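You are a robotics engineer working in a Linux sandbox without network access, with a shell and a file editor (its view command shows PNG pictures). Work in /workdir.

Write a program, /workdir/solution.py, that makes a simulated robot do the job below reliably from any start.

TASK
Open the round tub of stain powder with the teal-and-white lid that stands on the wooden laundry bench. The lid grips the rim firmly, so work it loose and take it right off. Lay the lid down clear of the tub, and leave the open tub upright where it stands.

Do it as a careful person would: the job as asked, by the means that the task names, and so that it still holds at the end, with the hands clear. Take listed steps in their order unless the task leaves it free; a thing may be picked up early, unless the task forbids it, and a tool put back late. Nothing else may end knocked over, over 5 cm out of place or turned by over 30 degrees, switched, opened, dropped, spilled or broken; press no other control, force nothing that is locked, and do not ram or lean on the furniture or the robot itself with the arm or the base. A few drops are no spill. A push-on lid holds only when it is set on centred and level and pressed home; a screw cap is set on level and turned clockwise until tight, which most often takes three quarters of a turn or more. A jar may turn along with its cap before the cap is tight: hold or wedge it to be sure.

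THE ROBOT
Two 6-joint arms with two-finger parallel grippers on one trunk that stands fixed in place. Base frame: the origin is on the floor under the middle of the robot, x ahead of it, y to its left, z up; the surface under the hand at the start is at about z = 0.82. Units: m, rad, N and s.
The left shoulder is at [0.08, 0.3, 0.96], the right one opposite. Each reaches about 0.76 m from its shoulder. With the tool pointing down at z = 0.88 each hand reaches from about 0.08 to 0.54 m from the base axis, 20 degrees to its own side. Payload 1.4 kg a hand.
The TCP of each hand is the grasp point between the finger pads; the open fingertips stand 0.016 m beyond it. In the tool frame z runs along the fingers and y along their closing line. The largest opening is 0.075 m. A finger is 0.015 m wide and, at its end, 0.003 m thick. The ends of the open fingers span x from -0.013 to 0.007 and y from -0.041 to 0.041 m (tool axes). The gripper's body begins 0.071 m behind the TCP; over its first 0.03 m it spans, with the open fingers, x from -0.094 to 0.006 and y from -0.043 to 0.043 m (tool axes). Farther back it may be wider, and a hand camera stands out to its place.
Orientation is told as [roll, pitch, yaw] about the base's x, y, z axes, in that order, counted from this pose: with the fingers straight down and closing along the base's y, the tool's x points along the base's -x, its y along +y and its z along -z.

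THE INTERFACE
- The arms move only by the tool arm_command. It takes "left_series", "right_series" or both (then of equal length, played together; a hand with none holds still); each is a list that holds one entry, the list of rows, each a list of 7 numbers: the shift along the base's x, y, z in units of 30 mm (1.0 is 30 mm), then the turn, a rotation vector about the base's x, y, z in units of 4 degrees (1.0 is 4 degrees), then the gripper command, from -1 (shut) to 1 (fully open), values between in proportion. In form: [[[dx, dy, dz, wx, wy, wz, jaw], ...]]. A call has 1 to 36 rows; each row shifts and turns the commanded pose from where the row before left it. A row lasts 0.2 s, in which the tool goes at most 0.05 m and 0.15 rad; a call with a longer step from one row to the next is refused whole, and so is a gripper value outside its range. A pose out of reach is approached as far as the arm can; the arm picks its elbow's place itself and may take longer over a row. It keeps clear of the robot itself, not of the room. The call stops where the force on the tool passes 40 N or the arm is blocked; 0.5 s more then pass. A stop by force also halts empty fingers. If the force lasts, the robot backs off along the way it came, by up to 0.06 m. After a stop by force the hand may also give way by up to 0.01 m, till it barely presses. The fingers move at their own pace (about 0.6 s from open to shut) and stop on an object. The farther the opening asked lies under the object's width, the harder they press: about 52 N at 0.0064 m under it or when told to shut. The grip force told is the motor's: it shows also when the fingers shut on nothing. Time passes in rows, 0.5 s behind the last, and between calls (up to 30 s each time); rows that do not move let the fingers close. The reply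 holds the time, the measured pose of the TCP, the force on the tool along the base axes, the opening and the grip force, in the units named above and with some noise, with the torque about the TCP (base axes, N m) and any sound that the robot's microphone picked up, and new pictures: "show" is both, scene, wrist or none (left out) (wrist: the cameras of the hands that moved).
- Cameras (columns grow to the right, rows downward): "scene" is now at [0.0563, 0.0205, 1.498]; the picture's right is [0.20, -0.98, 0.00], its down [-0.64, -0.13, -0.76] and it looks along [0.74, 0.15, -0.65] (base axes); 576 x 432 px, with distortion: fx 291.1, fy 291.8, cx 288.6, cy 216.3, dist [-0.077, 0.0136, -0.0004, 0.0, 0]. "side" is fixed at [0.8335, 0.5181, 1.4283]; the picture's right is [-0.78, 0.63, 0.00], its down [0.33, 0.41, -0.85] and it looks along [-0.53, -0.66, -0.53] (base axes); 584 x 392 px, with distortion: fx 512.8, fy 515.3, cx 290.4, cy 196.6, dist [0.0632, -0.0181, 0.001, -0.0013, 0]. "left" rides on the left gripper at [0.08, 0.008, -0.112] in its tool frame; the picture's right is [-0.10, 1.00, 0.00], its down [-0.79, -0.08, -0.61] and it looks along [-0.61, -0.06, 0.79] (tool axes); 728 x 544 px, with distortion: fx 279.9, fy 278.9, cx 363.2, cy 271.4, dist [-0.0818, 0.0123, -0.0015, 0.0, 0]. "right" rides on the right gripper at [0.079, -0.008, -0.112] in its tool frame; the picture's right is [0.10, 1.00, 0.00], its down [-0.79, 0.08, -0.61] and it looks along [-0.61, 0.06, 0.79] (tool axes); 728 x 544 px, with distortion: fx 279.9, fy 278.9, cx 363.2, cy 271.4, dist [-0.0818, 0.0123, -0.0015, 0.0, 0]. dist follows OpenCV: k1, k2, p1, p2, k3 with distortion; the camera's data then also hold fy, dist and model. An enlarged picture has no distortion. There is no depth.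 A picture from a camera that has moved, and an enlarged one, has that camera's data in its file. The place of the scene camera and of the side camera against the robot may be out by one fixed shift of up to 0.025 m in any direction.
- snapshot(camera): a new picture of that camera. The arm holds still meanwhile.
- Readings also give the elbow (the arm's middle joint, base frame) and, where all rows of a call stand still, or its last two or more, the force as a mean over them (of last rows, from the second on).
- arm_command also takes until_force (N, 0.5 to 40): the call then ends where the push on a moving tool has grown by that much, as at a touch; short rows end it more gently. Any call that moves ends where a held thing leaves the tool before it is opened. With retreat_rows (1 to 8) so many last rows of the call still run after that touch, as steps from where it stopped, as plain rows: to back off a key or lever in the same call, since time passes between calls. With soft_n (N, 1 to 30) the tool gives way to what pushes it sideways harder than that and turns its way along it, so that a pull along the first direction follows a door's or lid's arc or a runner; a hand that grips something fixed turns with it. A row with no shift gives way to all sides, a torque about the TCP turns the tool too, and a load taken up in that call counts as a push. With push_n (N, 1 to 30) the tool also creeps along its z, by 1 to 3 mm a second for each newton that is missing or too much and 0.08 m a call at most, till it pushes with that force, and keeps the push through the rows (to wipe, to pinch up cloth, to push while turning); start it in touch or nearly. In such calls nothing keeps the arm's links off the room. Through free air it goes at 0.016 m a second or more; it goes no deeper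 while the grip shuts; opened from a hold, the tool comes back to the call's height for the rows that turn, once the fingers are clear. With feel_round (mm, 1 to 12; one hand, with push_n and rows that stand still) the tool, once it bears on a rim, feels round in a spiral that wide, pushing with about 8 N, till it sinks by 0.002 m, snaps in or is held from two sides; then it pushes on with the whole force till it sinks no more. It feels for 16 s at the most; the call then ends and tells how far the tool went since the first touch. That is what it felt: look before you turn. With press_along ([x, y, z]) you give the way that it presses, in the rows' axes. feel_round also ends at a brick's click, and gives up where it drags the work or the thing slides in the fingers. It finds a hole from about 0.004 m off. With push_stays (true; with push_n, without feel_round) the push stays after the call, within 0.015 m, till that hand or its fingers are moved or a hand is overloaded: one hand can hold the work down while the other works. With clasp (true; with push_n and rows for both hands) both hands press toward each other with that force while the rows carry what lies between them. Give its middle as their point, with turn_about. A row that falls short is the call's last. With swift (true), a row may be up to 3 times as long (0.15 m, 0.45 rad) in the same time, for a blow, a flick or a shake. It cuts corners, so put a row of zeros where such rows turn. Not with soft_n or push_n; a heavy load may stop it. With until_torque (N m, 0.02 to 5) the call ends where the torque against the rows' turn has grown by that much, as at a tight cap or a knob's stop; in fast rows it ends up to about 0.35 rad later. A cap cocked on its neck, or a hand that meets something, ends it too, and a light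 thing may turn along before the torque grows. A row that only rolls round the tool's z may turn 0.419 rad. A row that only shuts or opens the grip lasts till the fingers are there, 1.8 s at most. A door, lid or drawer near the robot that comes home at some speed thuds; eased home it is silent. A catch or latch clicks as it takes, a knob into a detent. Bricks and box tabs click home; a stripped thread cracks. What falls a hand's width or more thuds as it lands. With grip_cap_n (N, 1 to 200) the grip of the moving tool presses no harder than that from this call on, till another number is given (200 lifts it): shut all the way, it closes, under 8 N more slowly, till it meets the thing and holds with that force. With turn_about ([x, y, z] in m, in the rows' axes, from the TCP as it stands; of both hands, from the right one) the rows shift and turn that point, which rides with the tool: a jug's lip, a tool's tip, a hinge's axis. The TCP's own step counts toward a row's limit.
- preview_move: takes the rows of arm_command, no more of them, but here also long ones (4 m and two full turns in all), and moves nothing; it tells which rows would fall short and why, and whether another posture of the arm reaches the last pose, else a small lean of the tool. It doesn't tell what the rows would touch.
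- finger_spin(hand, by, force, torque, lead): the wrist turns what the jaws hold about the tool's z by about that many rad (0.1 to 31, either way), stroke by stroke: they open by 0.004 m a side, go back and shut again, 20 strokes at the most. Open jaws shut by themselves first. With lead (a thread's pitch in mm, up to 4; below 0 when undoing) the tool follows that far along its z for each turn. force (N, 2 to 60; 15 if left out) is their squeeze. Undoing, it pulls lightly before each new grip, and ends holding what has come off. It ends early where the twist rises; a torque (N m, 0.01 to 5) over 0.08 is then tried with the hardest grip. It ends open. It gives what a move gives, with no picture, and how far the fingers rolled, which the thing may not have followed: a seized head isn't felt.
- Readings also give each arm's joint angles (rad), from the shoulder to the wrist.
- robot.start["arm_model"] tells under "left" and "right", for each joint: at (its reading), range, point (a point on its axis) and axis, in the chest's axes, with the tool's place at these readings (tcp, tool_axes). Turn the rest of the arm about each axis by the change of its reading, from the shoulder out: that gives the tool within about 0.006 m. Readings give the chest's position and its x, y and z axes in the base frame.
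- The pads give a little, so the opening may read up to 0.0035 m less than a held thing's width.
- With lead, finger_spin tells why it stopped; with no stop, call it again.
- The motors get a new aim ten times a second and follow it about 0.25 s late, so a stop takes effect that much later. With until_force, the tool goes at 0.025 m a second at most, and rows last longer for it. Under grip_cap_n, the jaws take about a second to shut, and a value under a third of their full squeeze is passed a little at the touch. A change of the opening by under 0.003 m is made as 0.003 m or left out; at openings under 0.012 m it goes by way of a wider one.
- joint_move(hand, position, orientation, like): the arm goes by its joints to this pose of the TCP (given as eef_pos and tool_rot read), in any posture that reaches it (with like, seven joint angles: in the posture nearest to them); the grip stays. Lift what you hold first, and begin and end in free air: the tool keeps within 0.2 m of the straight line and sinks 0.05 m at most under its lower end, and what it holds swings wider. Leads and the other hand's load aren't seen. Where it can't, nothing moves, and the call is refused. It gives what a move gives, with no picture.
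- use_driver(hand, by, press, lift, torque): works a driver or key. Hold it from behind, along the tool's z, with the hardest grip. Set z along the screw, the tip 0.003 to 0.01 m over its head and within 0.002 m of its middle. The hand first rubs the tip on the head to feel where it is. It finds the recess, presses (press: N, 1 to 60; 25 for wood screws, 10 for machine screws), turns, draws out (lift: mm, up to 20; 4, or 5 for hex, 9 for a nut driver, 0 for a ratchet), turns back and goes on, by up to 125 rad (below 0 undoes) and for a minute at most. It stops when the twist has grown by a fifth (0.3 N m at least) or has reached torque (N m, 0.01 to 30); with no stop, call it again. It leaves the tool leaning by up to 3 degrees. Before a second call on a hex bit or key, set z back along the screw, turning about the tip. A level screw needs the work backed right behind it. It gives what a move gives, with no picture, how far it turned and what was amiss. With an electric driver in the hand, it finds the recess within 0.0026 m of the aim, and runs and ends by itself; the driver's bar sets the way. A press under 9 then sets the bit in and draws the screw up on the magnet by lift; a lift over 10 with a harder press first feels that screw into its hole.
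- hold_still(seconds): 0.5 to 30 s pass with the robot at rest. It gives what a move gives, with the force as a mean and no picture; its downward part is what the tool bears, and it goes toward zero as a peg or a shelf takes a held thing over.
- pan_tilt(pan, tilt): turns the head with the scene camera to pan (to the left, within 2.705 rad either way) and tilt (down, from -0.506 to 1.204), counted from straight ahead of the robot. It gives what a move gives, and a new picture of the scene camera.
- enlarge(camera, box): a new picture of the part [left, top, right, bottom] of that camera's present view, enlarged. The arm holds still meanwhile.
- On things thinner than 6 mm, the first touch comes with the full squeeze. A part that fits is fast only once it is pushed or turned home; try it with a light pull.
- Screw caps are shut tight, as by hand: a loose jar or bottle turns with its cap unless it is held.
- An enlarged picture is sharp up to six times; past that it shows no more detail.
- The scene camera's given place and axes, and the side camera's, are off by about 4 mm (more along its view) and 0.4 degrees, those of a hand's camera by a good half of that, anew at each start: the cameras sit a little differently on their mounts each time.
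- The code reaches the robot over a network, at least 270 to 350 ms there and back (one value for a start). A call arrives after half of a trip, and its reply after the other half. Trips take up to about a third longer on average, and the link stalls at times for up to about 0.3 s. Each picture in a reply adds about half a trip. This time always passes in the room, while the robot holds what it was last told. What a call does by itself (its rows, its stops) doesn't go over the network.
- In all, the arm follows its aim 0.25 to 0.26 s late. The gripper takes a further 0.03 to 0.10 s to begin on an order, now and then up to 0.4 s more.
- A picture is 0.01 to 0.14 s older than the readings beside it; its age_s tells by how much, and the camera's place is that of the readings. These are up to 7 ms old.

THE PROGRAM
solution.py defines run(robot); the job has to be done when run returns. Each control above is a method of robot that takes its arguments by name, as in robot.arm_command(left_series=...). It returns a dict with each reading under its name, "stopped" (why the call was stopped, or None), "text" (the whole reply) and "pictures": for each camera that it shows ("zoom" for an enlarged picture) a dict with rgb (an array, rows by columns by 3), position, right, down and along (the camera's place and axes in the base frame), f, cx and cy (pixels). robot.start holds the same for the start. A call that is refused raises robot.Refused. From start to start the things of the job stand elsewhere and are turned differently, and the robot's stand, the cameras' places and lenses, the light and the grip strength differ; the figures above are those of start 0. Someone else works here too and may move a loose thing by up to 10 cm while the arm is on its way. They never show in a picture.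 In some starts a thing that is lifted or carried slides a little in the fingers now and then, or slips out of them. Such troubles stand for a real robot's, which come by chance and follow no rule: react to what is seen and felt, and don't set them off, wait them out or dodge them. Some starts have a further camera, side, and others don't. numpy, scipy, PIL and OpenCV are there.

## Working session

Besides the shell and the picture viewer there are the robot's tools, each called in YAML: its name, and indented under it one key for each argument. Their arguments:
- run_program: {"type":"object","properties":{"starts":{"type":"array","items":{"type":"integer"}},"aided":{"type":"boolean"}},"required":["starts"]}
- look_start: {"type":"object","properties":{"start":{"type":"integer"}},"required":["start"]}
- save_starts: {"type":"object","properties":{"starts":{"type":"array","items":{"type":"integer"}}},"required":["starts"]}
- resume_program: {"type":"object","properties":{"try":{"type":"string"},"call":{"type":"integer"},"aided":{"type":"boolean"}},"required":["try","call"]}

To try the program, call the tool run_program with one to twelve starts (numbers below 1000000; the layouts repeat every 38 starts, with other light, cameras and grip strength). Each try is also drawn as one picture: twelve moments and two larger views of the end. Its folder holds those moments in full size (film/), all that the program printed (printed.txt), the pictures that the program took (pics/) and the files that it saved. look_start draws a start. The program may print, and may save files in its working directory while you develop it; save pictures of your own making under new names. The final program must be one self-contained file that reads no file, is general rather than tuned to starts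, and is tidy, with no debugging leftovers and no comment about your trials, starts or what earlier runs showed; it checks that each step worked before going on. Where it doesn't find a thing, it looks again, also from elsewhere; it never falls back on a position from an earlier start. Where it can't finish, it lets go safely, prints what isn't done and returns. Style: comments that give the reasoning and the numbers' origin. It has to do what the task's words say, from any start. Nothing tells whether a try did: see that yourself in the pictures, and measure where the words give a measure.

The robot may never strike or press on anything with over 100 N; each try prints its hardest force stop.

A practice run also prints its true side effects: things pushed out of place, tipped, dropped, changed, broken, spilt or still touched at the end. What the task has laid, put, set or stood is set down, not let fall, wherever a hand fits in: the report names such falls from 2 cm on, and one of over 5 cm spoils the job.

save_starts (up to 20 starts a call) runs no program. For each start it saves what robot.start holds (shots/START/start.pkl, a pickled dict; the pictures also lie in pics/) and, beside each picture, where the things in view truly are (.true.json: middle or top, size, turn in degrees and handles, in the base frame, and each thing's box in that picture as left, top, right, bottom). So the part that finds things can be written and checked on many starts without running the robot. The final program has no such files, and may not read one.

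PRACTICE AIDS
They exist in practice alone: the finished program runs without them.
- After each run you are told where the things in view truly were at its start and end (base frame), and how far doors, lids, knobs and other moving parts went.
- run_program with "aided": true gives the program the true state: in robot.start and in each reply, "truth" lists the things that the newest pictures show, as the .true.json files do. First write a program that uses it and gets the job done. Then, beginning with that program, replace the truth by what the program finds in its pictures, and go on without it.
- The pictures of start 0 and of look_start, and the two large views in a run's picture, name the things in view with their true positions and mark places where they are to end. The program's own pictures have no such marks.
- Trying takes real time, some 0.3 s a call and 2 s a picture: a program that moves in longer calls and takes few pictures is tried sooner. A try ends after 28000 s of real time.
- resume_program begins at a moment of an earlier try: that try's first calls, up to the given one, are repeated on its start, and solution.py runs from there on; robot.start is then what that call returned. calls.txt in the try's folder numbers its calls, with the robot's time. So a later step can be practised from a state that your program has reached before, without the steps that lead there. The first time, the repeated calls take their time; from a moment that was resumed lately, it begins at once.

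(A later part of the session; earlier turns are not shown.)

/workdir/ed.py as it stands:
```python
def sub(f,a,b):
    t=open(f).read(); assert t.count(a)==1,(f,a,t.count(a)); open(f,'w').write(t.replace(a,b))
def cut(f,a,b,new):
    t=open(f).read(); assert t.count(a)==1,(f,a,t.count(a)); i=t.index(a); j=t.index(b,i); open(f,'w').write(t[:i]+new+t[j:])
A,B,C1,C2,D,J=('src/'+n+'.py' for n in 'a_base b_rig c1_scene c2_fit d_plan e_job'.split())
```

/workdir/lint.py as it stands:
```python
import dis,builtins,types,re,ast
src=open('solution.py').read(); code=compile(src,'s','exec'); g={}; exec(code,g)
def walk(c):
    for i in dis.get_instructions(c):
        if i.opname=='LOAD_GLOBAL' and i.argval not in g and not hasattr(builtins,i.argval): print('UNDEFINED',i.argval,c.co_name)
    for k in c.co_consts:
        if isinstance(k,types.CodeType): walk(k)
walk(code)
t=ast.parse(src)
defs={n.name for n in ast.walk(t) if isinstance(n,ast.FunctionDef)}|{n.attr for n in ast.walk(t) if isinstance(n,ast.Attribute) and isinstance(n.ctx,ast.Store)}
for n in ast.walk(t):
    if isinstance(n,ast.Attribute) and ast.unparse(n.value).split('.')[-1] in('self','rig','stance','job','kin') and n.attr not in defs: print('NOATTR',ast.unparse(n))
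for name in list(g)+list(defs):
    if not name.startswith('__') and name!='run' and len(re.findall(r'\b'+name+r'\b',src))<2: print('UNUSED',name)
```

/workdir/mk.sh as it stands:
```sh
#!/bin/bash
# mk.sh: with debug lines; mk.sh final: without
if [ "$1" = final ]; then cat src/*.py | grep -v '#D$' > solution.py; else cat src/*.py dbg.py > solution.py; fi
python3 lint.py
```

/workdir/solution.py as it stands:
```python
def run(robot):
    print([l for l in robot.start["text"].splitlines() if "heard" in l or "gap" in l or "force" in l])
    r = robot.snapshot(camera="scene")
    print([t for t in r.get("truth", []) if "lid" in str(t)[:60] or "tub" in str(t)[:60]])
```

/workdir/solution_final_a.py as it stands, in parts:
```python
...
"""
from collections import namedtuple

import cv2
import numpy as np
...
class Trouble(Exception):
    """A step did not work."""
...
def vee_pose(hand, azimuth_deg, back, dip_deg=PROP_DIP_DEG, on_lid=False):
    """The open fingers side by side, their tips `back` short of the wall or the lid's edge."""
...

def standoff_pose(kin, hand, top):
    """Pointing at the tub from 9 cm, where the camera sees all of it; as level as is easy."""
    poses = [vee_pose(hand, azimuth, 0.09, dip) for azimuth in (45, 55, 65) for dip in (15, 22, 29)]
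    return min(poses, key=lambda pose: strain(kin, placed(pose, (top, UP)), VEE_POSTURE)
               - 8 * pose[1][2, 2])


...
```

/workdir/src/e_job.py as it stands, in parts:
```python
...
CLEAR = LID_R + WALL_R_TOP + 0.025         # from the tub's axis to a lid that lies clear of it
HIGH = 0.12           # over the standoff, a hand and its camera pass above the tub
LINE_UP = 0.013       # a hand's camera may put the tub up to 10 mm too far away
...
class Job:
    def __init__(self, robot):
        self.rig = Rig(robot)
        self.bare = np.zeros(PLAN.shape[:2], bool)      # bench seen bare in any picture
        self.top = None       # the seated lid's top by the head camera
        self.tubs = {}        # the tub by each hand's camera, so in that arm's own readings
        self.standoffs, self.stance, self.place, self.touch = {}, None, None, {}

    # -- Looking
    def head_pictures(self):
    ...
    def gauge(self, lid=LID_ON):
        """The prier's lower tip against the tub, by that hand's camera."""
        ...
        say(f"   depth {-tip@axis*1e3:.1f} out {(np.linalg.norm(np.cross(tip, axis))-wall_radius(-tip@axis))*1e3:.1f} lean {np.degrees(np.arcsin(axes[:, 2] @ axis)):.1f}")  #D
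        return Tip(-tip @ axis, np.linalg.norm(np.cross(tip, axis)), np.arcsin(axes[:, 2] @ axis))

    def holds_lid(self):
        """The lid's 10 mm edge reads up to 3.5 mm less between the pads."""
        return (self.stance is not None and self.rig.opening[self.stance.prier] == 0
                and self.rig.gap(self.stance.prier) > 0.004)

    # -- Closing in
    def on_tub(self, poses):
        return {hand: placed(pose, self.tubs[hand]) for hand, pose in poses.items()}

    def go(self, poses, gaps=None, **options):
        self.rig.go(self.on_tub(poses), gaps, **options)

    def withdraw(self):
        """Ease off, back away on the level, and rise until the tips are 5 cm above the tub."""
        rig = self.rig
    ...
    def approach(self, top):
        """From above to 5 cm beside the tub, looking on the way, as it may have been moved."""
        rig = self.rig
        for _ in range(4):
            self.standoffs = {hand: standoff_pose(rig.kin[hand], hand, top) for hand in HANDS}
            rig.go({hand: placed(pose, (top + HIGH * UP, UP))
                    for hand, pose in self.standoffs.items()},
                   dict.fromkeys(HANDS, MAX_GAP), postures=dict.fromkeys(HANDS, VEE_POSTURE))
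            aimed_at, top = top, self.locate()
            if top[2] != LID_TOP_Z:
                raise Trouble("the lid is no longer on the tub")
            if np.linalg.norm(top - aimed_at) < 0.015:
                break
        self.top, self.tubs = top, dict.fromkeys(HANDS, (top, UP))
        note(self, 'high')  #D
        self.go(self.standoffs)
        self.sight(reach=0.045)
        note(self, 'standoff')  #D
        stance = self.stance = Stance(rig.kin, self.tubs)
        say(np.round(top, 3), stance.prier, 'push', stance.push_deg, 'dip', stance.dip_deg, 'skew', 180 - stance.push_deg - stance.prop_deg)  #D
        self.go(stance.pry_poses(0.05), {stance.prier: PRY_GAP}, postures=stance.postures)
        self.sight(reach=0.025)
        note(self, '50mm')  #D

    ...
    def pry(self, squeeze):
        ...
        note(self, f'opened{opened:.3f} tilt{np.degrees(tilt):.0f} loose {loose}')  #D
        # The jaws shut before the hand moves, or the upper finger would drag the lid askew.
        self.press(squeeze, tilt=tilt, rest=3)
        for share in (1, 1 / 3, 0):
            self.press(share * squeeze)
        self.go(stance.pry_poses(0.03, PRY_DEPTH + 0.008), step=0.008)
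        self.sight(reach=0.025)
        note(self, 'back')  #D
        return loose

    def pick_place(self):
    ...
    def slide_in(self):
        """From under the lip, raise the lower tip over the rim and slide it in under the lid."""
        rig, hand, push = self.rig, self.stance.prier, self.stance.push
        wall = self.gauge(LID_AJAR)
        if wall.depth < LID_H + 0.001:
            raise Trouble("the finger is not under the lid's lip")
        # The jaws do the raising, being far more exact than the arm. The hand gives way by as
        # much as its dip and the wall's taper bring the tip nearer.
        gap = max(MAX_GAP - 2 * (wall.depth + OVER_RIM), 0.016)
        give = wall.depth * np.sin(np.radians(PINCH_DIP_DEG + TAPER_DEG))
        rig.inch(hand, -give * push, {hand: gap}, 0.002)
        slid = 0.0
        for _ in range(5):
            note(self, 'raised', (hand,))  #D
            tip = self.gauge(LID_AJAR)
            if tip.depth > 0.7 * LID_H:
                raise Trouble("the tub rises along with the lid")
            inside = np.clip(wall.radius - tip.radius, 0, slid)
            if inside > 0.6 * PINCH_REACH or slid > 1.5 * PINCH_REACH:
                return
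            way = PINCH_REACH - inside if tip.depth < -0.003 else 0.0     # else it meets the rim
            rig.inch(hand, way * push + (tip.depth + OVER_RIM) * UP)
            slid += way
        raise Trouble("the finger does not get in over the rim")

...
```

```bash
cd /workdir && ./mk.sh && cat dbg.py | head -70; grep -l "click\|snap" runs/03[0-9]_*/dbg.txt | head; grep -h "heard" runs/03[6-9]_*/dbg.txt | grep -o "heard.*" | sort | uniq -c
```

```text
def say(*a, **k):
    with open('dbg.txt', 'a') as f:
        print(*a, file=f, **k)


def note(job, tag, hands=()):
    r = job.rig.reply
    o = ' '.join(f"{t['name'][-3:]} {' '.join(f'{c*1e3:.0f}' for c in t['centre'])} y{t['yaw']:.0f} t{t['tilt']}" for t in r.get('truth') or [] if t['name'] in ('lid', 'stain powder tub'))
    if o == getattr(job, 'o', ''): o = ''
    elif o: job.o = o
    s = []
    for h in hands:
        p, R = job.rig.pose(h); cp, cR = job.rig.kin[h].pose(job.rig.aim[h])
        s.append(f"e{np.linalg.norm(p-cp)*1e3:.0f} ez{(p-cp)[2]*1e3:.0f} gap{r[h+'_finger_gap']*1e3:.0f}")
    say(f"{tag} t{r['t']:.0f}", *s, o, job.rig.heard if job.rig.heard != getattr(job, 'h', '') else ''); job.h = job.rig.heard


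def log(rig):
    import json, inspect
    with open('log.jsonl', 'a') as f:
        f.write(json.dumps(dict(t=rig.reply['t'], by=[x.function for x in inspect.stack(0)[2:5]], **{h: [rig.aim[h].tolist(), rig.joints(h).tolist()] for h in HANDS})) + '\n')


def seen(job, hand, tub):
    import json, inspect
    r = job.rig.reply
    tr = [t['centre'] for t in r.get('truth') or [] if t['name'] == 'stain powder tub']
    with open('seen.jsonl', 'a') as f:
        f.write(json.dumps(dict(t=r['t'], hand=hand, by=[x.function for x in inspect.stack(0)[3:5]], top=tub[0].tolist(), axis=tub[1].tolist(), true=tr, score=float(find_tub.score), cam=list(map(float, r['pictures'][hand]['position'])), tcp=job.rig.pose(hand)[0].tolist())) + '\n')


def prop_gauge(job):
    h = job.stance.prop
    tub = job.measure(h)
    if tub:
        p, R = job.rig.pose(h)
        tips = [p + R @ (PROP_POINT + [0, s * MAX_GAP / 2, 0]) - tub[0] for s in (-1, 1)]
        say('   prop', *(f"d{-t@tub[1]*1e3:.0f} out{(np.linalg.norm(np.cross(t, tub[1]))-wall_radius(-t@tub[1]))*1e3:.1f}" for t in tips))
     25 heard: pop
```

run_program:
  starts: [1040]
  aided: true

```text
start 1040: the program ran to its end; ended at 129 s after 79 calls; force stops 0; side effects: none; picture: runs/048_start1040/film.png
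truly, at the start (base frame, m): stain powder tub middle [0.576, -0.065, 0.883], turned -113.0 degrees; lid middle [0.576, -0.065, 0.944], turned -113.0 degrees; plastic hanger middle [0.742, 0.497, 0.823], turned -85.0 degrees; drying rack remote middle [0.779, -0.318, 0.827], turned -81.0 degrees; sponge middle [0.736, -0.507, 0.836]; fan remote middle [0.787, -0.402, 0.827], turned -90.0 degrees
truly, at the end (base frame, m): stain powder tub middle [0.579, -0.065, 0.883], turned -118.0 degrees; lid middle [0.578, 0.098, 0.825], turned -78.0 degrees; drying rack remote middle [0.779, -0.318, 0.827], turned -81.0 degrees; plastic hanger middle [0.742, 0.497, 0.823], turned -85.0 degrees; fan remote middle [0.787, -0.402, 0.827], turned -90.0 degrees; sponge middle [0.736, -0.507, 0.836]; hand towel middle [0.869, 0.13, 0.823], its own corners [[0.646, 0.262, 0.824], [0.682, -0.038, 0.823], [1.082, 0.005, 0.824], [1.047, 0.304, 0.824]], 100% lying open
Done: the open tub stands upright and its lid lies clear of it.
```

```bash
cd /workdir && cat runs/048_start1040/dbg.txt | cut -c1-150; cat > solution.py <<'E'
def run(robot):
    print([l for l in robot.start["text"].splitlines() if "heard" in l or "left_finger_gap" in l or "contact_force" in l])
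    r = robot.snapshot(camera="scene")
    print([(t['centre'], t['yaw'], t['tilt'], t['foot_top_z']) for t in r.get("truth", []) if t['name'] in ('lid', 'stain powder tub')])
E
```

```text
start t0 tub 576 -65 883 y-113 t0 lid 576 -65 944 y-113 t0 
lid at [ 0.582 -0.07   0.949]
high t8  
standoff t10  
[ 0.582 -0.07   0.949] left push 85 dip -6 skew 24
50mm t19  
   miss l [2 6 6] 1 r [-2 -2  0] 1
   miss l [1 3 2] 1 r [ 0 -2  1] 1
touch t30 tub 577 -64 883 y-115 t0 lid 577 -64 944 y-115 t0 
N16 t34 tub 578 -64 883 y-116 t0 lid 578 -64 944 y-116 t0 
   prop d28 out2.8 d29 out3.3
   depth 24.5 out 3.0 lean 6.4
opened0.004 tilt0 loose True t38 tub 578 -64 883 y-116 t1 lid 578 -64 946 y-116 t1 heard: pop
back t47 tub 579 -64 883 y-116 t0 lid 578 -64 945 y-116 t0 
   place [ 0.586 -0.07   0.949] Place(offset=array([-0.002,  0.18 ,  0.   ]), azimuth_deg=40, dip_deg=30)
   miss l [0 5 7] 1 r [-3 -2 -4] 1
   miss l [0 2 0] 2 r [-1 -2 -2] 0
touch t60 tub 579 -64 883 y-116 t0 lid 579 -64 946 y-116 t0 
in t64 e2 ez-0 gap75 tub 579 -64 883 y-116 t0 lid 579 -64 946 y-117 t0 
   depth 20.9 out 6.4 lean -13.2
raised t66 e3 ez-2 gap16 tub 580 -65 883 y-118 t0 lid 579 -66 953 y-118 t10 
   depth -5.5 out 4.8 lean -13.4
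raised t70 e4 ez-2 gap16 tub 580 -65 883 y-118 t0 lid 579 -66 955 y-118 t12 
   depth -6.8 out -11.2 lean -13.9
pinch t76 e1 ez0 gap9 tub 580 -65 883 y-118 t0 lid 580 -67 956 y-119 t14 
lift t78 e12 ez-12 gap8 tub 579 -65 883 y-118 t0 lid 580 -67 977 y-119 t16 
   apart 0.04238252674430115
over t84 e4 ez-3 gap8 tub 579 -65 883 y-118 t0 lid 567 101 1011 y-82 t32 
over t86 e6 ez6 gap8 tub 579 -65 883 y-118 t0 lid 569 101 908 y-82 t31 
-0 -0 -0 0 5 11 edge t98 e18 ez17 gap8 tub 579 -65 883 y-118 t0 lid 576 100 852 y-81 t30 
0 -1 -0 -0 6 13 down t110 e20 ez20 gap42 tub 579 -65 883 y-118 t0 lid 580 98 830 y-79 t6 
out t114 e4 ez0 gap42 tub 579 -65 883 y-118 t0 lid 578 98 825 y-78 t0 
lid at [0.58  0.096 0.83 ]
end t129  
```

resume_program:
  try: "046_start1040"
  call: 23
  aided: true

```text
start 1040: the program ran to its end; ended at 40 s after 1 calls; force stops 0; side effects: stain tub is still touched; picture: runs/049_start1040/film.png
truly, at the start (base frame, m): stain powder tub middle [0.576, -0.065, 0.883], turned -113.0 degrees; lid middle [0.576, -0.065, 0.944], turned -113.0 degrees; plastic hanger middle [0.742, 0.497, 0.823], turned -85.0 degrees; drying rack remote middle [0.779, -0.318, 0.827], turned -81.0 degrees; sponge middle [0.736, -0.507, 0.836]; fan remote middle [0.787, -0.402, 0.827], turned -90.0 degrees
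truly, at the end (base frame, m): stain powder tub middle [0.578, -0.063, 0.884], turned -115.0 degrees; lid middle [0.578, -0.065, 0.945], turned -115.0 degrees; drying rack remote middle [0.779, -0.318, 0.827], turned -81.0 degrees; hand towel middle [0.869, 0.13, 0.823], its own corners [[0.646, 0.262, 0.824], [0.682, -0.038, 0.823], [1.082, 0.005, 0.824], [1.047, 0.304, 0.824]], 100% lying open; sock middle [0.897, -0.189, 0.825], its own corners (two of the hem, then the upper outer ends) [[0.743, -0.073, 0.829], [0.837, -0.256, 0.822], [1.084, -0.257, 0.823], [1.077, -0.176, 0.825]], the middle of its top edge [0.847, -0.172, 0.822], 100% lying open; fan remote middle [0.787, -0.402, 0.827], turned -90.0 degrees; sponge middle [0.736, -0.507, 0.836]
['left_contact_force: [-3.9, 15.0, 0.3]', 'left_finger_gap: 0.0', 'right_contact_force: [0.5, -13.1, 0.5]', 'heard: snap']
[([0.578, -0.063, 0.884], -115.0, 2, [0.819, 0.948]), ([0.578, -0.065, 0.945], -115.0, 2, [0.938, 0.952])]
```

resume_program:
  try: "046_start1040"
  call: 38
  aided: true

```text
start 1040: the program ran to its end; ended at 63 s after 1 calls; force stops 0; side effects: stain tub is still touched; stain tub/cap is still touched; picture: runs/050_start1040/film.png
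truly, at the start (base frame, m): stain powder tub middle [0.576, -0.065, 0.883], turned -113.0 degrees; lid middle [0.576, -0.065, 0.944], turned -113.0 degrees; plastic hanger middle [0.742, 0.497, 0.823], turned -85.0 degrees; drying rack remote middle [0.779, -0.318, 0.827], turned -81.0 degrees; sponge middle [0.736, -0.507, 0.836]; fan remote middle [0.787, -0.402, 0.827], turned -90.0 degrees
truly, at the end (base frame, m): stain powder tub middle [0.58, -0.064, 0.883], turned -118.0 degrees; lid middle [0.58, -0.065, 0.944], turned -118.0 degrees; drying rack remote middle [0.779, -0.318, 0.827], turned -81.0 degrees; hand towel middle [0.869, 0.13, 0.823], its own corners [[0.646, 0.262, 0.824], [0.682, -0.038, 0.823], [1.082, 0.005, 0.824], [1.047, 0.304, 0.824]], 100% lying open; sock middle [0.897, -0.189, 0.825], its own corners (two of the hem, then the upper outer ends) [[0.743, -0.073, 0.829], [0.837, -0.256, 0.822], [1.084, -0.257, 0.823], [1.077, -0.176, 0.825]], the middle of its top edge [0.847, -0.172, 0.822], 100% lying open; fan remote middle [0.787, -0.402, 0.827], turned -90.0 degrees; sponge middle [0.736, -0.507, 0.836]
['left_contact_force: [-5.7, 6.3, -0.8]', 'left_finger_gap: 0.075', 'right_contact_force: [1.1, -4.2, -0.7]']
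[([0.58, -0.064, 0.883], -118.0, 0, [0.82, 0.945]), ([0.58, -0.065, 0.944], -118.0, 0, [0.939, 0.949])]
```

resume_program:
  try: "046_start1040"
  call: 41
  aided: true

```text
start 1040: the program ran to its end; ended at 67 s after 1 calls; force stops 0; side effects: stain tub is still touched; stain tub/cap is still touched; picture: runs/051_start1040/film.png
truly, at the start (base frame, m): stain powder tub middle [0.576, -0.065, 0.883], turned -113.0 degrees; lid middle [0.576, -0.065, 0.944], turned -113.0 degrees; plastic hanger middle [0.742, 0.497, 0.823], turned -85.0 degrees; drying rack remote middle [0.779, -0.318, 0.827], turned -81.0 degrees; sponge middle [0.736, -0.507, 0.836]; fan remote middle [0.787, -0.402, 0.827], turned -90.0 degrees
truly, at the end (base frame, m): stain powder tub middle [0.581, -0.059, 0.888], turned -118.0 degrees; lid middle [0.582, -0.068, 0.948], turned -118.0 degrees; drying rack remote middle [0.779, -0.318, 0.827], turned -81.0 degrees; hand towel middle [0.869, 0.13, 0.823], its own corners [[0.646, 0.262, 0.824], [0.682, -0.038, 0.823], [1.082, 0.005, 0.824], [1.047, 0.304, 0.824]], 100% lying open; sock middle [0.897, -0.189, 0.825], its own corners (two of the hem, then the upper outer ends) [[0.743, -0.073, 0.829], [0.837, -0.256, 0.822], [1.084, -0.257, 0.823], [1.077, -0.176, 0.825]], the middle of its top edge [0.847, -0.172, 0.822], 100% lying open; fan remote middle [0.787, -0.402, 0.827], turned -90.0 degrees; sponge middle [0.736, -0.507, 0.836]
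['left_contact_force: [-4.2, 0.8, -2.0]', 'left_finger_gap: 0.0193', 'right_contact_force: [-0.8, -0.5, -1.1]']
[([0.581, -0.059, 0.888], -118.0, 8, [0.816, 0.96]), ([0.582, -0.068, 0.948], -118.0, 8, [0.933, 0.964])]
```

```bash
cd /workdir && rm -rf src_046 && cp -r src src_046 && grep -n "return loose" -B3 -A2 src/e_job.py && python3 - <<'E'
from ed import *
sub(A, "from collections import namedtuple\n", "from collections import namedtuple\nfrom itertools import cycle\n")
sub(D, '''def standoff_pose(kin, hand, top):
    """Pointing at the tub from 9 cm, where the camera sees all of it; as level as is easy."""
    poses = [vee_pose(hand, azimuth, 0.09, dip) for''', '''def standoff_pose(kin, hand, top, back):
    """Pointing at the tub from so far `back`, as level as is easy."""
    poses = [vee_pose(hand, azimuth, back, dip) for''')
sub(J, '''HIGH = 0.12 ''', '''STANDOFFS = (0.09, 0.11, 0.075)            # the whole tub in view; another one for each approach
HIGH = 0.12 ''')
sub(J, '''        self.standoffs, self.stance, self.place, self.touch = {}, None, None, {}
''', '''        self.standoffs, self.stance, self.place, self.touch = {}, None, None, {}
        self.distances = cycle(STANDOFFS)
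''')
sub(J, '''as it may have been moved."""
        rig = self.rig
''', '''as it may have been moved."""
        rig, back = self.rig, next(self.distances)
''')
sub(J, "standoff_pose(rig.kin[hand], hand, top) for", "standoff_pose(rig.kin[hand], hand, top, back) for")
sub(J, '''    # -- Closing in
''', '''    def snapped_shut(self):
        """A lid that has only just popped may seat itself again, which is heard as a snap."""
        return self.rig.heard.rfind("snap") > self.rig.heard.rfind("pop")

    # -- Closing in
''')
sub(J, "        return loose\n", "        return loose and not self.snapped_shut()\n")
sub(J, '''        wall = self.gauge(LID_AJAR)
''', '''        if self.snapped_shut():
            raise Trouble("the lid has snapped back on")
        wall = self.gauge(LID_AJAR)
''')
E
./mk.sh && printf '\nSQUEEZES = (23, 29)\nSTANDOFFS = (0.11,)\n' >> solution.py
```

```text
182-        self.go(stance.pry_poses(0.03, PRY_DEPTH + 0.008), step=0.008)
183-        self.sight(reach=0.025)
184-        note(self, 'back')  #D
185:        return loose
186-
187-    def pick_place(self):
```

run_program:
  starts: [1040,1033,1038,1009]
  aided: true

```text
start 1040: the program ran to its end; ended at 131 s after 80 calls; force stops 0; side effects: none; picture: runs/052_start1040/film.png
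truly, at the start (base frame, m): stain powder tub middle [0.576, -0.065, 0.883], turned -113.0 degrees; lid middle [0.576, -0.065, 0.944], turned -113.0 degrees; plastic hanger middle [0.742, 0.497, 0.823], turned -85.0 degrees; drying rack remote middle [0.779, -0.318, 0.827], turned -81.0 degrees; sponge middle [0.736, -0.507, 0.836]; fan remote middle [0.787, -0.402, 0.827], turned -90.0 degrees
truly, at the end (base frame, m): stain powder tub middle [0.58, -0.066, 0.883], turned -117.0 degrees; lid middle [0.568, 0.106, 0.825], turned -77.0 degrees; drying rack remote middle [0.779, -0.318, 0.827], turned -81.0 degrees; plastic hanger middle [0.742, 0.497, 0.823], turned -85.0 degrees; fan remote middle [0.787, -0.402, 0.827], turned -90.0 degrees; sponge middle [0.736, -0.507, 0.836]; hand towel middle [0.869, 0.13, 0.823], its own corners [[0.646, 0.262, 0.824], [0.682, -0.038, 0.823], [1.082, 0.005, 0.824], [1.047, 0.304, 0.824]], 100% lying open; sock middle [0.897, -0.189, 0.825], its own corners (two of the hem, then the upper outer ends) [[0.743, -0.073, 0.829], [0.837, -0.256, 0.822], [1.084, -0.257, 0.823], [1.077, -0.176, 0.825]], the middle of its top edge [0.847, -0.172, 0.822], 100% lying open
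Done: the open tub stands upright and its lid lies clear of it.

start 1033: the program ran to its end; ended at 139 s after 88 calls; force stops 0; side effects: none; picture: runs/052_start1033/film.png
truly, at the start (base frame, m): stain powder tub middle [0.61, 0.164, 0.883], turned -107.0 degrees; lid middle [0.61, 0.164, 0.944], turned -107.0 degrees; plastic hanger middle [0.773, 0.473, 0.823], turned -85.0 degrees; rack light button middle [0.77, -0.341, 0.836], slid to -0.0 (shut 0.0, open 0.002); rack down button middle [0.795, -0.337, 0.836], slid to -0.0 (shut 0.0, open 0.002); drying rack remote middle [0.812, -0.342, 0.827], turned -81.0 degrees; rack stop button middle [0.819, -0.333, 0.836], slid to -0.0 (shut 0.0, open 0.002); fan swing button middle [0.804, -0.419, 0.836], slid to -0.0 (shut 0.0, open 0.002); sponge middle [0.769, -0.532, 0.836]; fan remote middle [0.82, -0.427, 0.827], turned -90.0 degrees
truly, at the end (base frame, m): stain powder tub middle [0.617, 0.164, 0.883], turned -113.0 degrees; lid middle [0.598, 0.311, 0.825], turned -98.0 degrees; plastic hanger middle [0.773, 0.473, 0.823], turned -85.0 degrees
truly, parts that move: rack light button slides from 0 (shut) to 2 (open) mm: -0 at the start, -0 to -0 on the way, -0 at the end; rack down button slides from 0 (shut) to 2 (open) mm: -0 at the start, -0 to -0 on the way, -0 at the end; rack stop button slides from 0 (shut) to 2 (open) mm: -0 at the start, -0 to -0 on the way, -0 at the end; fan swing button slides from 0 (shut) to 2 (open) mm: -0 at the start, -0 to -0 on the way, -0 at the end
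Done: the open tub stands upright and its lid lies clear of it.

start 1038: the program ran to its end; ended at 124 s after 81 calls; force stops 0; side effects: none; picture: runs/052_start1038/film.png
truly, at the start (base frame, m): stain powder tub middle [0.432, -0.12, 0.883], turned 82.0 degrees; lid middle [0.432, -0.12, 0.944], turned 82.0 degrees; drying rack remote middle [0.688, -0.47, 0.827], turned -90.0 degrees; plastic hanger middle [0.786, 0.34, 0.823], turned -94.0 degrees; fan swing button middle [0.667, -0.545, 0.836], slid to -0.0 (shut 0.0, open 0.002); fan remote middle [0.682, -0.555, 0.827], turned -99.0 degrees; fan speed button middle [0.692, -0.549, 0.836], slid to -0.0 (shut 0.0, open 0.002); fan remote power button middle [0.716, -0.553, 0.836], slid to -0.0 (shut 0.0, open 0.002); sponge middle [0.614, -0.65, 0.836]; sock middle [0.825, -0.363, 0.825], its own corners (two of the hem, then the upper outer ends) [[0.693, -0.223, 0.829], [0.755, -0.42, 0.822], [0.999, -0.461, 0.823], [1.005, -0.38, 0.825]], the middle of its top edge [0.779, -0.338, 0.822], 100% lying open
truly, at the end (base frame, m): stain powder tub middle [0.429, -0.132, 0.883], turned 88.0 degrees; lid middle [0.426, 0.023, 0.825], turned 140.0 degrees
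truly, parts that move: fan swing button slides from 0 (shut) to 2 (open) mm: -0 at the start, -0 to -0 on the way, -0 at the end; fan speed button slides from 0 (shut) to 2 (open) mm: -0 at the start, -0 to -0 on the way, -0 at the end; fan remote power button slides from 0 (shut) to 2 (open) mm: -0 at the start, -0 to -0 on the way, -0 at the end
Done: the open tub stands upright and its lid lies clear of it.

start 1009: the program ran to its end; ended at 132 s after 84 calls; force stops 0; side effects: none; picture: runs/052_start1009/film.png
truly, at the start (base frame, m): stain powder tub middle [0.56, -0.146, 0.883], turned -95.0 degrees; lid middle [0.56, -0.146, 0.944], turned -95.0 degrees; plastic hanger middle [0.752, 0.4, 0.823], turned -88.0 degrees; drying rack remote middle [0.737, -0.415, 0.827], turned -84.0 degrees; fan remote middle [0.739, -0.5, 0.827], turned -93.0 degrees; sponge middle [0.682, -0.602, 0.836]
truly, at the end (base frame, m): stain powder tub middle [0.559, -0.144, 0.883], turned -97.0 degrees; lid middle [0.487, -0.302, 0.825], turned -122.0 degrees; rack light button middle [0.695, -0.411, 0.836], slid to -0.0 (shut 0.0, open 0.002); rack down button middle [0.72, -0.409, 0.836], slid to -0.0 (shut 0.0, open 0.002); sponge middle [0.682, -0.602, 0.836]; drying rack remote middle [0.737, -0.415, 0.827], turned -84.0 degrees; fan remote middle [0.739, -0.5, 0.827], turned -93.0 degrees; hand towel middle [0.856, 0.026, 0.823], its own corners [[0.642, 0.171, 0.824], [0.658, -0.13, 0.823], [1.06, -0.113, 0.824], [1.045, 0.188, 0.824]], 100% lying open
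truly, parts that move: rack light button slides from 0 (shut) to 2 (open) mm: -0 at the start, -0 to -0 on the way, -0 at the end; rack down button slides from 0 (shut) to 2 (open) mm: -0 at the start, -0 to -0 on the way, -0 at the end; rack stop button slides from 0 (shut) to 2 (open) mm: -0 at the start, -0 to -0 on the way, -0 at the end; rack up button slides from 0 (shut) to 2 (open) mm: -0 at the start, -0 to -0 on the way, -0 at the end; peg jaw turns from 0 (shut) to 16 (open) degrees: -0 at the start, -0 to -0 on the way, -0 at the end
Done: the open tub stands upright and its lid lies clear of it.
```

```bash
cd /workdir && ./mk.sh && cat >> solution.py <<'E'

STANDOFFS = (0.075,)
_real = Job.snapped_shut
def _once(self):
    if not hasattr(self, "faked"):
        self.faked = True
        self.rig.heard += "heard: snap"
    return _real(self)
Job.snapped_shut = _once
E
```

```text
(no output)
```

run_program:
  starts: [1040,1030,1044,1009]
  aided: true

```text
start 1040: the program ran to its end; ended at 165 s after 103 calls; force stops 0; side effects: none; picture: runs/053_start1040/film.png
truly, at the start (base frame, m): stain powder tub middle [0.576, -0.065, 0.883], turned -113.0 degrees; lid middle [0.576, -0.065, 0.944], turned -113.0 degrees; plastic hanger middle [0.742, 0.497, 0.823], turned -85.0 degrees; drying rack remote middle [0.779, -0.318, 0.827], turned -81.0 degrees; sponge middle [0.736, -0.507, 0.836]; fan remote middle [0.787, -0.402, 0.827], turned -90.0 degrees
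truly, at the end (base frame, m): stain powder tub middle [0.582, -0.065, 0.883], turned -120.0 degrees; lid middle [0.575, 0.1, 0.825], turned -77.0 degrees; plastic hanger middle [0.742, 0.497, 0.823], turned -85.0 degrees; drying rack remote middle [0.779, -0.318, 0.827], turned -81.0 degrees; rack up button middle [0.811, -0.304, 0.836], slid to -0.0 (shut 0.0, open 0.002); fan remote middle [0.787, -0.402, 0.827], turned -90.0 degrees; hand towel middle [0.869, 0.13, 0.823], its own corners [[0.646, 0.262, 0.824], [0.682, -0.038, 0.823], [1.082, 0.005, 0.824], [1.047, 0.304, 0.824]], 100% lying open
truly, parts that move: rack stop button slides from 0 (shut) to 2 (open) mm: -0 at the start, -0 to -0 on the way, -0 at the end; rack up button slides from 0 (shut) to 2 (open) mm: -0 at the start, -0 to -0 on the way, -0 at the end
Done: the open tub stands upright and its lid lies clear of it.

start 1030: the program ran to its end; ended at 180 s after 114 calls; force stops 0; side effects: none; picture: runs/053_start1030/film.png
truly, at the start (base frame, m): stain powder tub middle [0.584, -0.132, 0.883], turned -111.0 degrees; lid middle [0.584, -0.132, 0.944], turned -111.0 degrees; rack light button middle [0.674, -0.415, 0.836], slid to -0.0 (shut 0.0, open 0.002); rack down button middle [0.699, -0.415, 0.836], slid to -0.0 (shut 0.0, open 0.002); drying rack remote middle [0.715, -0.424, 0.827], turned -91.0 degrees; rack stop button middle [0.724, -0.416, 0.836], slid to -0.0 (shut 0.0, open 0.002); rack up button middle [0.749, -0.416, 0.836], slid to -0.0 (shut 0.0, open 0.002); fan remote middle [0.707, -0.508, 0.827], turned -100.0 degrees; sponge middle [0.638, -0.602, 0.836]; plastic hanger middle [0.827, 0.384, 0.823], turned -95.0 degrees
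truly, at the end (base frame, m): stain powder tub middle [0.586, -0.142, 0.883], turned -103.0 degrees; lid middle [0.582, -0.324, 0.825], turned -123.0 degrees; rack light button middle [0.674, -0.415, 0.836], slid to -0.0 (shut 0.0, open 0.002); sponge middle [0.638, -0.602, 0.836]; rack down button middle [0.699, -0.415, 0.836], slid to -0.0 (shut 0.0, open 0.002); fan remote middle [0.707, -0.508, 0.827], turned -100.0 degrees; drying rack remote middle [0.715, -0.424, 0.827], turned -91.0 degrees; rack stop button middle [0.724, -0.416, 0.836], slid to -0.0 (shut 0.0, open 0.002); rack up button middle [0.749, -0.416, 0.836], slid to -0.0 (shut 0.0, open 0.002); peg jaw middle [0.758, -0.621, 0.825], turned to -0.0 degrees (shut 0.0, open 16.0); clothes peg middle [0.751, -0.626, 0.825], turned -20.0 degrees; clothes peg middle [0.837, -0.587, 0.825], turned -75.0 degrees; peg jaw middle [0.846, -0.589, 0.825], turned to -0.0 degrees (shut 0.0, open 16.0); sock middle [0.854, -0.318, 0.825], its own corners (two of the hem, then the upper outer ends) [[0.724, -0.176, 0.829], [0.784, -0.374, 0.822], [1.027, -0.42, 0.823], [1.034, -0.339, 0.825]], the middle of its top edge [0.809, -0.293, 0.822], 100% lying open; hand towel middle [0.886, 0.0, 0.823], its own corners [[0.69, 0.17, 0.824], [0.671, -0.131, 0.823], [1.072, -0.162, 0.824], [1.092, 0.139, 0.824]], 100% lying open
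truly, parts that move: rack light button slides from 0 (shut) to 2 (open) mm: -0 at the start, -0 to -0 on the way, -0 at the end; rack down button slides from 0 (shut) to 2 (open) mm: -0 at the start, -0 to -0 on the way, -0 at the end; rack stop button slides from 0 (shut) to 2 (open) mm: -0 at the start, -0 to -0 on the way, -0 at the end; rack up button slides from 0 (shut) to 2 (open) mm: -0 at the start, -0 to -0 on the way, -0 at the end; peg jaw turns from 0 (shut) to 16 (open) degrees: -0 at the start, -0 to -0 on the way, -0 at the end; peg jaw turns from 0 (shut) to 16 (open) degrees: -0 at the start, -0 to -0 on the way, -0 at the end
Done: the open tub stands upright and its lid lies clear of it.

start 1044: the program ran to its end; ended at 165 s after 108 calls; force stops 0; side effects: none; picture: runs/053_start1044/film.png
truly, at the start (base frame, m): stain powder tub middle [0.451, 0.164, 0.883], turned -1.0 degrees; lid middle [0.451, 0.164, 0.944], turned -1.0 degrees; rack light button middle [0.692, -0.328, 0.836], slid to -0.0 (shut 0.0, open 0.002); rack down button middle [0.717, -0.325, 0.836], slid to -0.0 (shut 0.0, open 0.002); plastic hanger middle [0.71, 0.485, 0.823], turned -86.0 degrees; drying rack remote middle [0.734, -0.33, 0.827], turned -82.0 degrees; fan swing button middle [0.724, -0.407, 0.836], slid to -0.0 (shut 0.0, open 0.002); rack stop button middle [0.741, -0.321, 0.836], slid to -0.0 (shut 0.0, open 0.002); fan remote middle [0.74, -0.415, 0.827], turned -91.0 degrees; sponge middle [0.688, -0.519, 0.836]; fan speed button middle [0.749, -0.407, 0.836], slid to -0.0 (shut 0.0, open 0.002); rack up button middle [0.766, -0.318, 0.836], slid to -0.0 (shut 0.0, open 0.002); fan remote power button middle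 [0.774, -0.408, 0.836], slid to -0.0 (shut 0.0, open 0.002)
truly, at the end (base frame, m): stain powder tub middle [0.453, 0.167, 0.883], turned -1.0 degrees; lid middle [0.446, 0.005, 0.825], turned -46.0 degrees; plastic hanger middle [0.71, 0.485, 0.823], turned -86.0 degrees; rack light button middle [0.692, -0.328, 0.836], slid to -0.0 (shut 0.0, open 0.002); rack down button middle [0.717, -0.325, 0.836], slid to -0.0 (shut 0.0, open 0.002)
truly, parts that move: rack light button slides from 0 (shut) to 2 (open) mm: -0 at the start, -0 to -0 on the way, -0 at the end; rack down button slides from 0 (shut) to 2 (open) mm: -0 at the start, -0 to -0 on the way, -0 at the end; fan swing button slides from 0 (shut) to 2 (open) mm: -0 at the start, -0 to -0 on the way, -0 at the end; rack stop button slides from 0 (shut) to 2 (open) mm: -0 at the start, -0 to -0 on the way, -0 at the end; fan speed button slides from 0 (shut) to 2 (open) mm: -0 at the start, -0 to -0 on the way, -0 at the end; rack up button slides from 0 (shut) to 2 (open) mm: -0 at the start, -0 to -0 on the way, -0 at the end; fan remote power button slides from 0 (shut) to 2 (open) mm: -0 at the start, -0 to -0 on the way, -0 at the end
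Done: the open tub stands upright and its lid lies clear of it.

start 1009: the program ran to its end; ended at 172 s after 112 calls; force stops 0; side effects: none; picture: runs/053_start1009/film.png
truly, at the start (base frame, m): stain powder tub middle [0.56, -0.146, 0.883], turned -95.0 degrees; lid middle [0.56, -0.146, 0.944], turned -95.0 degrees; plastic hanger middle [0.752, 0.4, 0.823], turned -88.0 degrees; drying rack remote middle [0.737, -0.415, 0.827], turned -84.0 degrees; fan remote middle [0.739, -0.5, 0.827], turned -93.0 degrees; sponge middle [0.682, -0.602, 0.836]
truly, at the end (base frame, m): stain powder tub middle [0.556, -0.147, 0.883], turned -102.0 degrees; lid middle [0.524, -0.323, 0.825], turned -126.0 degrees; rack light button middle [0.695, -0.411, 0.836], slid to -0.0 (shut 0.0, open 0.002); sponge middle [0.682, -0.602, 0.836]; rack down button middle [0.72, -0.409, 0.836], slid to -0.0 (shut 0.0, open 0.002); fan swing button middle [0.724, -0.491, 0.836], slid to -0.0 (shut 0.0, open 0.002); drying rack remote middle [0.737, -0.415, 0.827], turned -84.0 degrees; fan remote middle [0.739, -0.5, 0.827], turned -93.0 degrees; rack stop button middle [0.745, -0.406, 0.836], slid to -0.0 (shut 0.0, open 0.002); fan speed button middle [0.749, -0.493, 0.836], slid to -0.0 (shut 0.0, open 0.002); rack up button middle [0.77, -0.404, 0.836], slid to -0.0 (shut 0.0, open 0.002); fan remote power button middle [0.774, -0.494, 0.836], slid to -0.0 (shut 0.0, open 0.002); hand towel middle [0.856, 0.026, 0.823], its own corners [[0.642, 0.171, 0.824], [0.658, -0.13, 0.823], [1.06, -0.113, 0.824], [1.045, 0.188, 0.824]], 100% lying open
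truly, parts that move: rack light button slides from 0 (shut) to 2 (open) mm: -0 at the start, -0 to -0 on the way, -0 at the end; rack down button slides from 0 (shut) to 2 (open) mm: -0 at the start, -0 to -0 on the way, -0 at the end; rack stop button slides from 0 (shut) to 2 (open) mm: -0 at the start, -0 to -0 on the way, -0 at the end; rack up button slides from 0 (shut) to 2 (open) mm: -0 at the start, -0 to -0 on the way, -0 at the end; peg jaw turns from 0 (shut) to 16 (open) degrees: -0 at the start, -0 to -0 on the way, -0 at the end; peg jaw turns from 0 (shut) to 16 (open) degrees: -0 at the start, -0 to -0 on the way, -0 at the end; peg jaw turns from 0 (shut) to 16 (open) degrees: -0 at the start, -0 to -0 on the way, -0 at the end; fan swing button slides from 0 (shut) to 2 (open) mm: -0 at the start, -0 to -0 on the way, -0 at the end
Done: the open tub stands upright and its lid lies clear of it.
```

```bash
cd /workdir && for d in runs/053_*; do echo $d; grep -h "^N[0-9]\|opened\|^back" $d/dbg.txt | cut -c1-120; done; ./mk.sh final; cp solution.py solution_final_b.py; diff solution_final_a.py solution.py
```

```text
runs/053_start1009
N16 t32 tub 559 -147 883 y-96 t0 lid 559 -147 944 y-96 t0 
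opened0.004 tilt3 loose True t41 tub 559 -144 883 y-97 t1 lid 559 -142 946 y-98 t1 heard: pop
back t50 tub 558 -145 883 y-98 t0 lid 557 -145 945 y-99 t0 
N23 t65 tub 556 -146 883 y-99 t0 lid 556 -145 945 y-100 t0 
opened0.024 tilt3 loose True t82 tub 558 -143 883 y-100 t1 lid 559 -141 954 y-100 t11 
back t92 tub 557 -147 883 y-101 t0 lid 557 -147 945 y-100 t0 
runs/053_start1030
N16 t34 tub 584 -135 883 y-111 t0 lid 584 -135 944 y-111 t0 
opened0.004 tilt6 loose True t45 tub 588 -130 884 y-111 t2 lid 588 -129 947 y-111 t2 heard: pop
back t55 tub 586 -135 883 y-111 t0 lid 586 -134 945 y-111 t0 
N23 t71 tub 585 -138 883 y-111 t0 lid 585 -138 945 y-111 t0 
opened0.020 tilt8 loose True t86 tub 593 -130 884 y-110 t2 lid 594 -129 951 y-110 t9 
back t98 tub 584 -140 883 y-107 t0 lid 584 -140 945 y-107 t0 
runs/053_start1040
N16 t34  
opened0.004 tilt0 loose True t38 tub 578 -64 883 y-115 t1 lid 578 -66 946 y-115 t1 heard: pop
back t46 tub 578 -65 883 y-115 t0 lid 578 -65 945 y-115 t0 
N23 t62 tub 579 -64 883 y-117 t0 lid 579 -64 945 y-117 t0 
opened0.020 tilt0 loose True t72 tub 579 -65 883 y-117 t0 lid 580 -65 952 y-118 t9 
back t83 tub 580 -64 883 y-117 t0 lid 580 -64 945 y-118 t0 
runs/053_start1044
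N16 t33  
opened0.020 tilt0 loose True t43 tub 452 164 883 y-1 t0 lid 452 164 946 y-1 t1 heard: pop
back t51 tub 451 163 883 y-1 t0 lid 451 164 945 y-1 t0 
N23 t65  
opened0.024 tilt0 loose True t77 tub 451 164 883 y-1 t0 lid 450 165 948 y-2 t4 
back t86 tub 452 163 883 y-1 t0 lid 450 165 948 y-2 t4 
15a16
> from itertools import cycle
634,636c635,637
< def standoff_pose(kin, hand, top):
<     """Pointing at the tub from 9 cm, where the camera sees all of it; as level as is easy."""
<     poses = [vee_pose(hand, azimuth, 0.09, dip) for azimuth in (45, 55, 65) for dip in (15, 22, 29)]
---
> def standoff_pose(kin, hand, top, back):
>     """Pointing at the tub from so far `back`, as level as is easy."""
>     poses = [vee_pose(hand, azimuth, back, dip) for azimuth in (45, 55, 65) for dip in (15, 22, 29)]
681a683
> STANDOFFS = (0.09, 0.11, 0.075)            # the whole tub in view; another one for each approach
696a699
>         self.distances = cycle(STANDOFFS)
753a757,760
>     def snapped_shut(self):
>         """A lid that has only just popped may seat itself again, which is heard as a snap."""
>         return self.rig.heard.rfind("snap") > self.rig.heard.rfind("pop")
> 
772c779
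<         rig = self.rig
---
>         rig, back = self.rig, next(self.distances)
774c781
<             self.standoffs = {hand: standoff_pose(rig.kin[hand], hand, top) for hand in HANDS}
---
>             self.standoffs = {hand: standoff_pose(rig.kin[hand], hand, top, back) for hand in HANDS}
849c856
<         return loose
---
>         return loose and not self.snapped_shut()
862a870,871
>         if self.snapped_shut():
>             raise Trouble("the lid has snapped back on")
```

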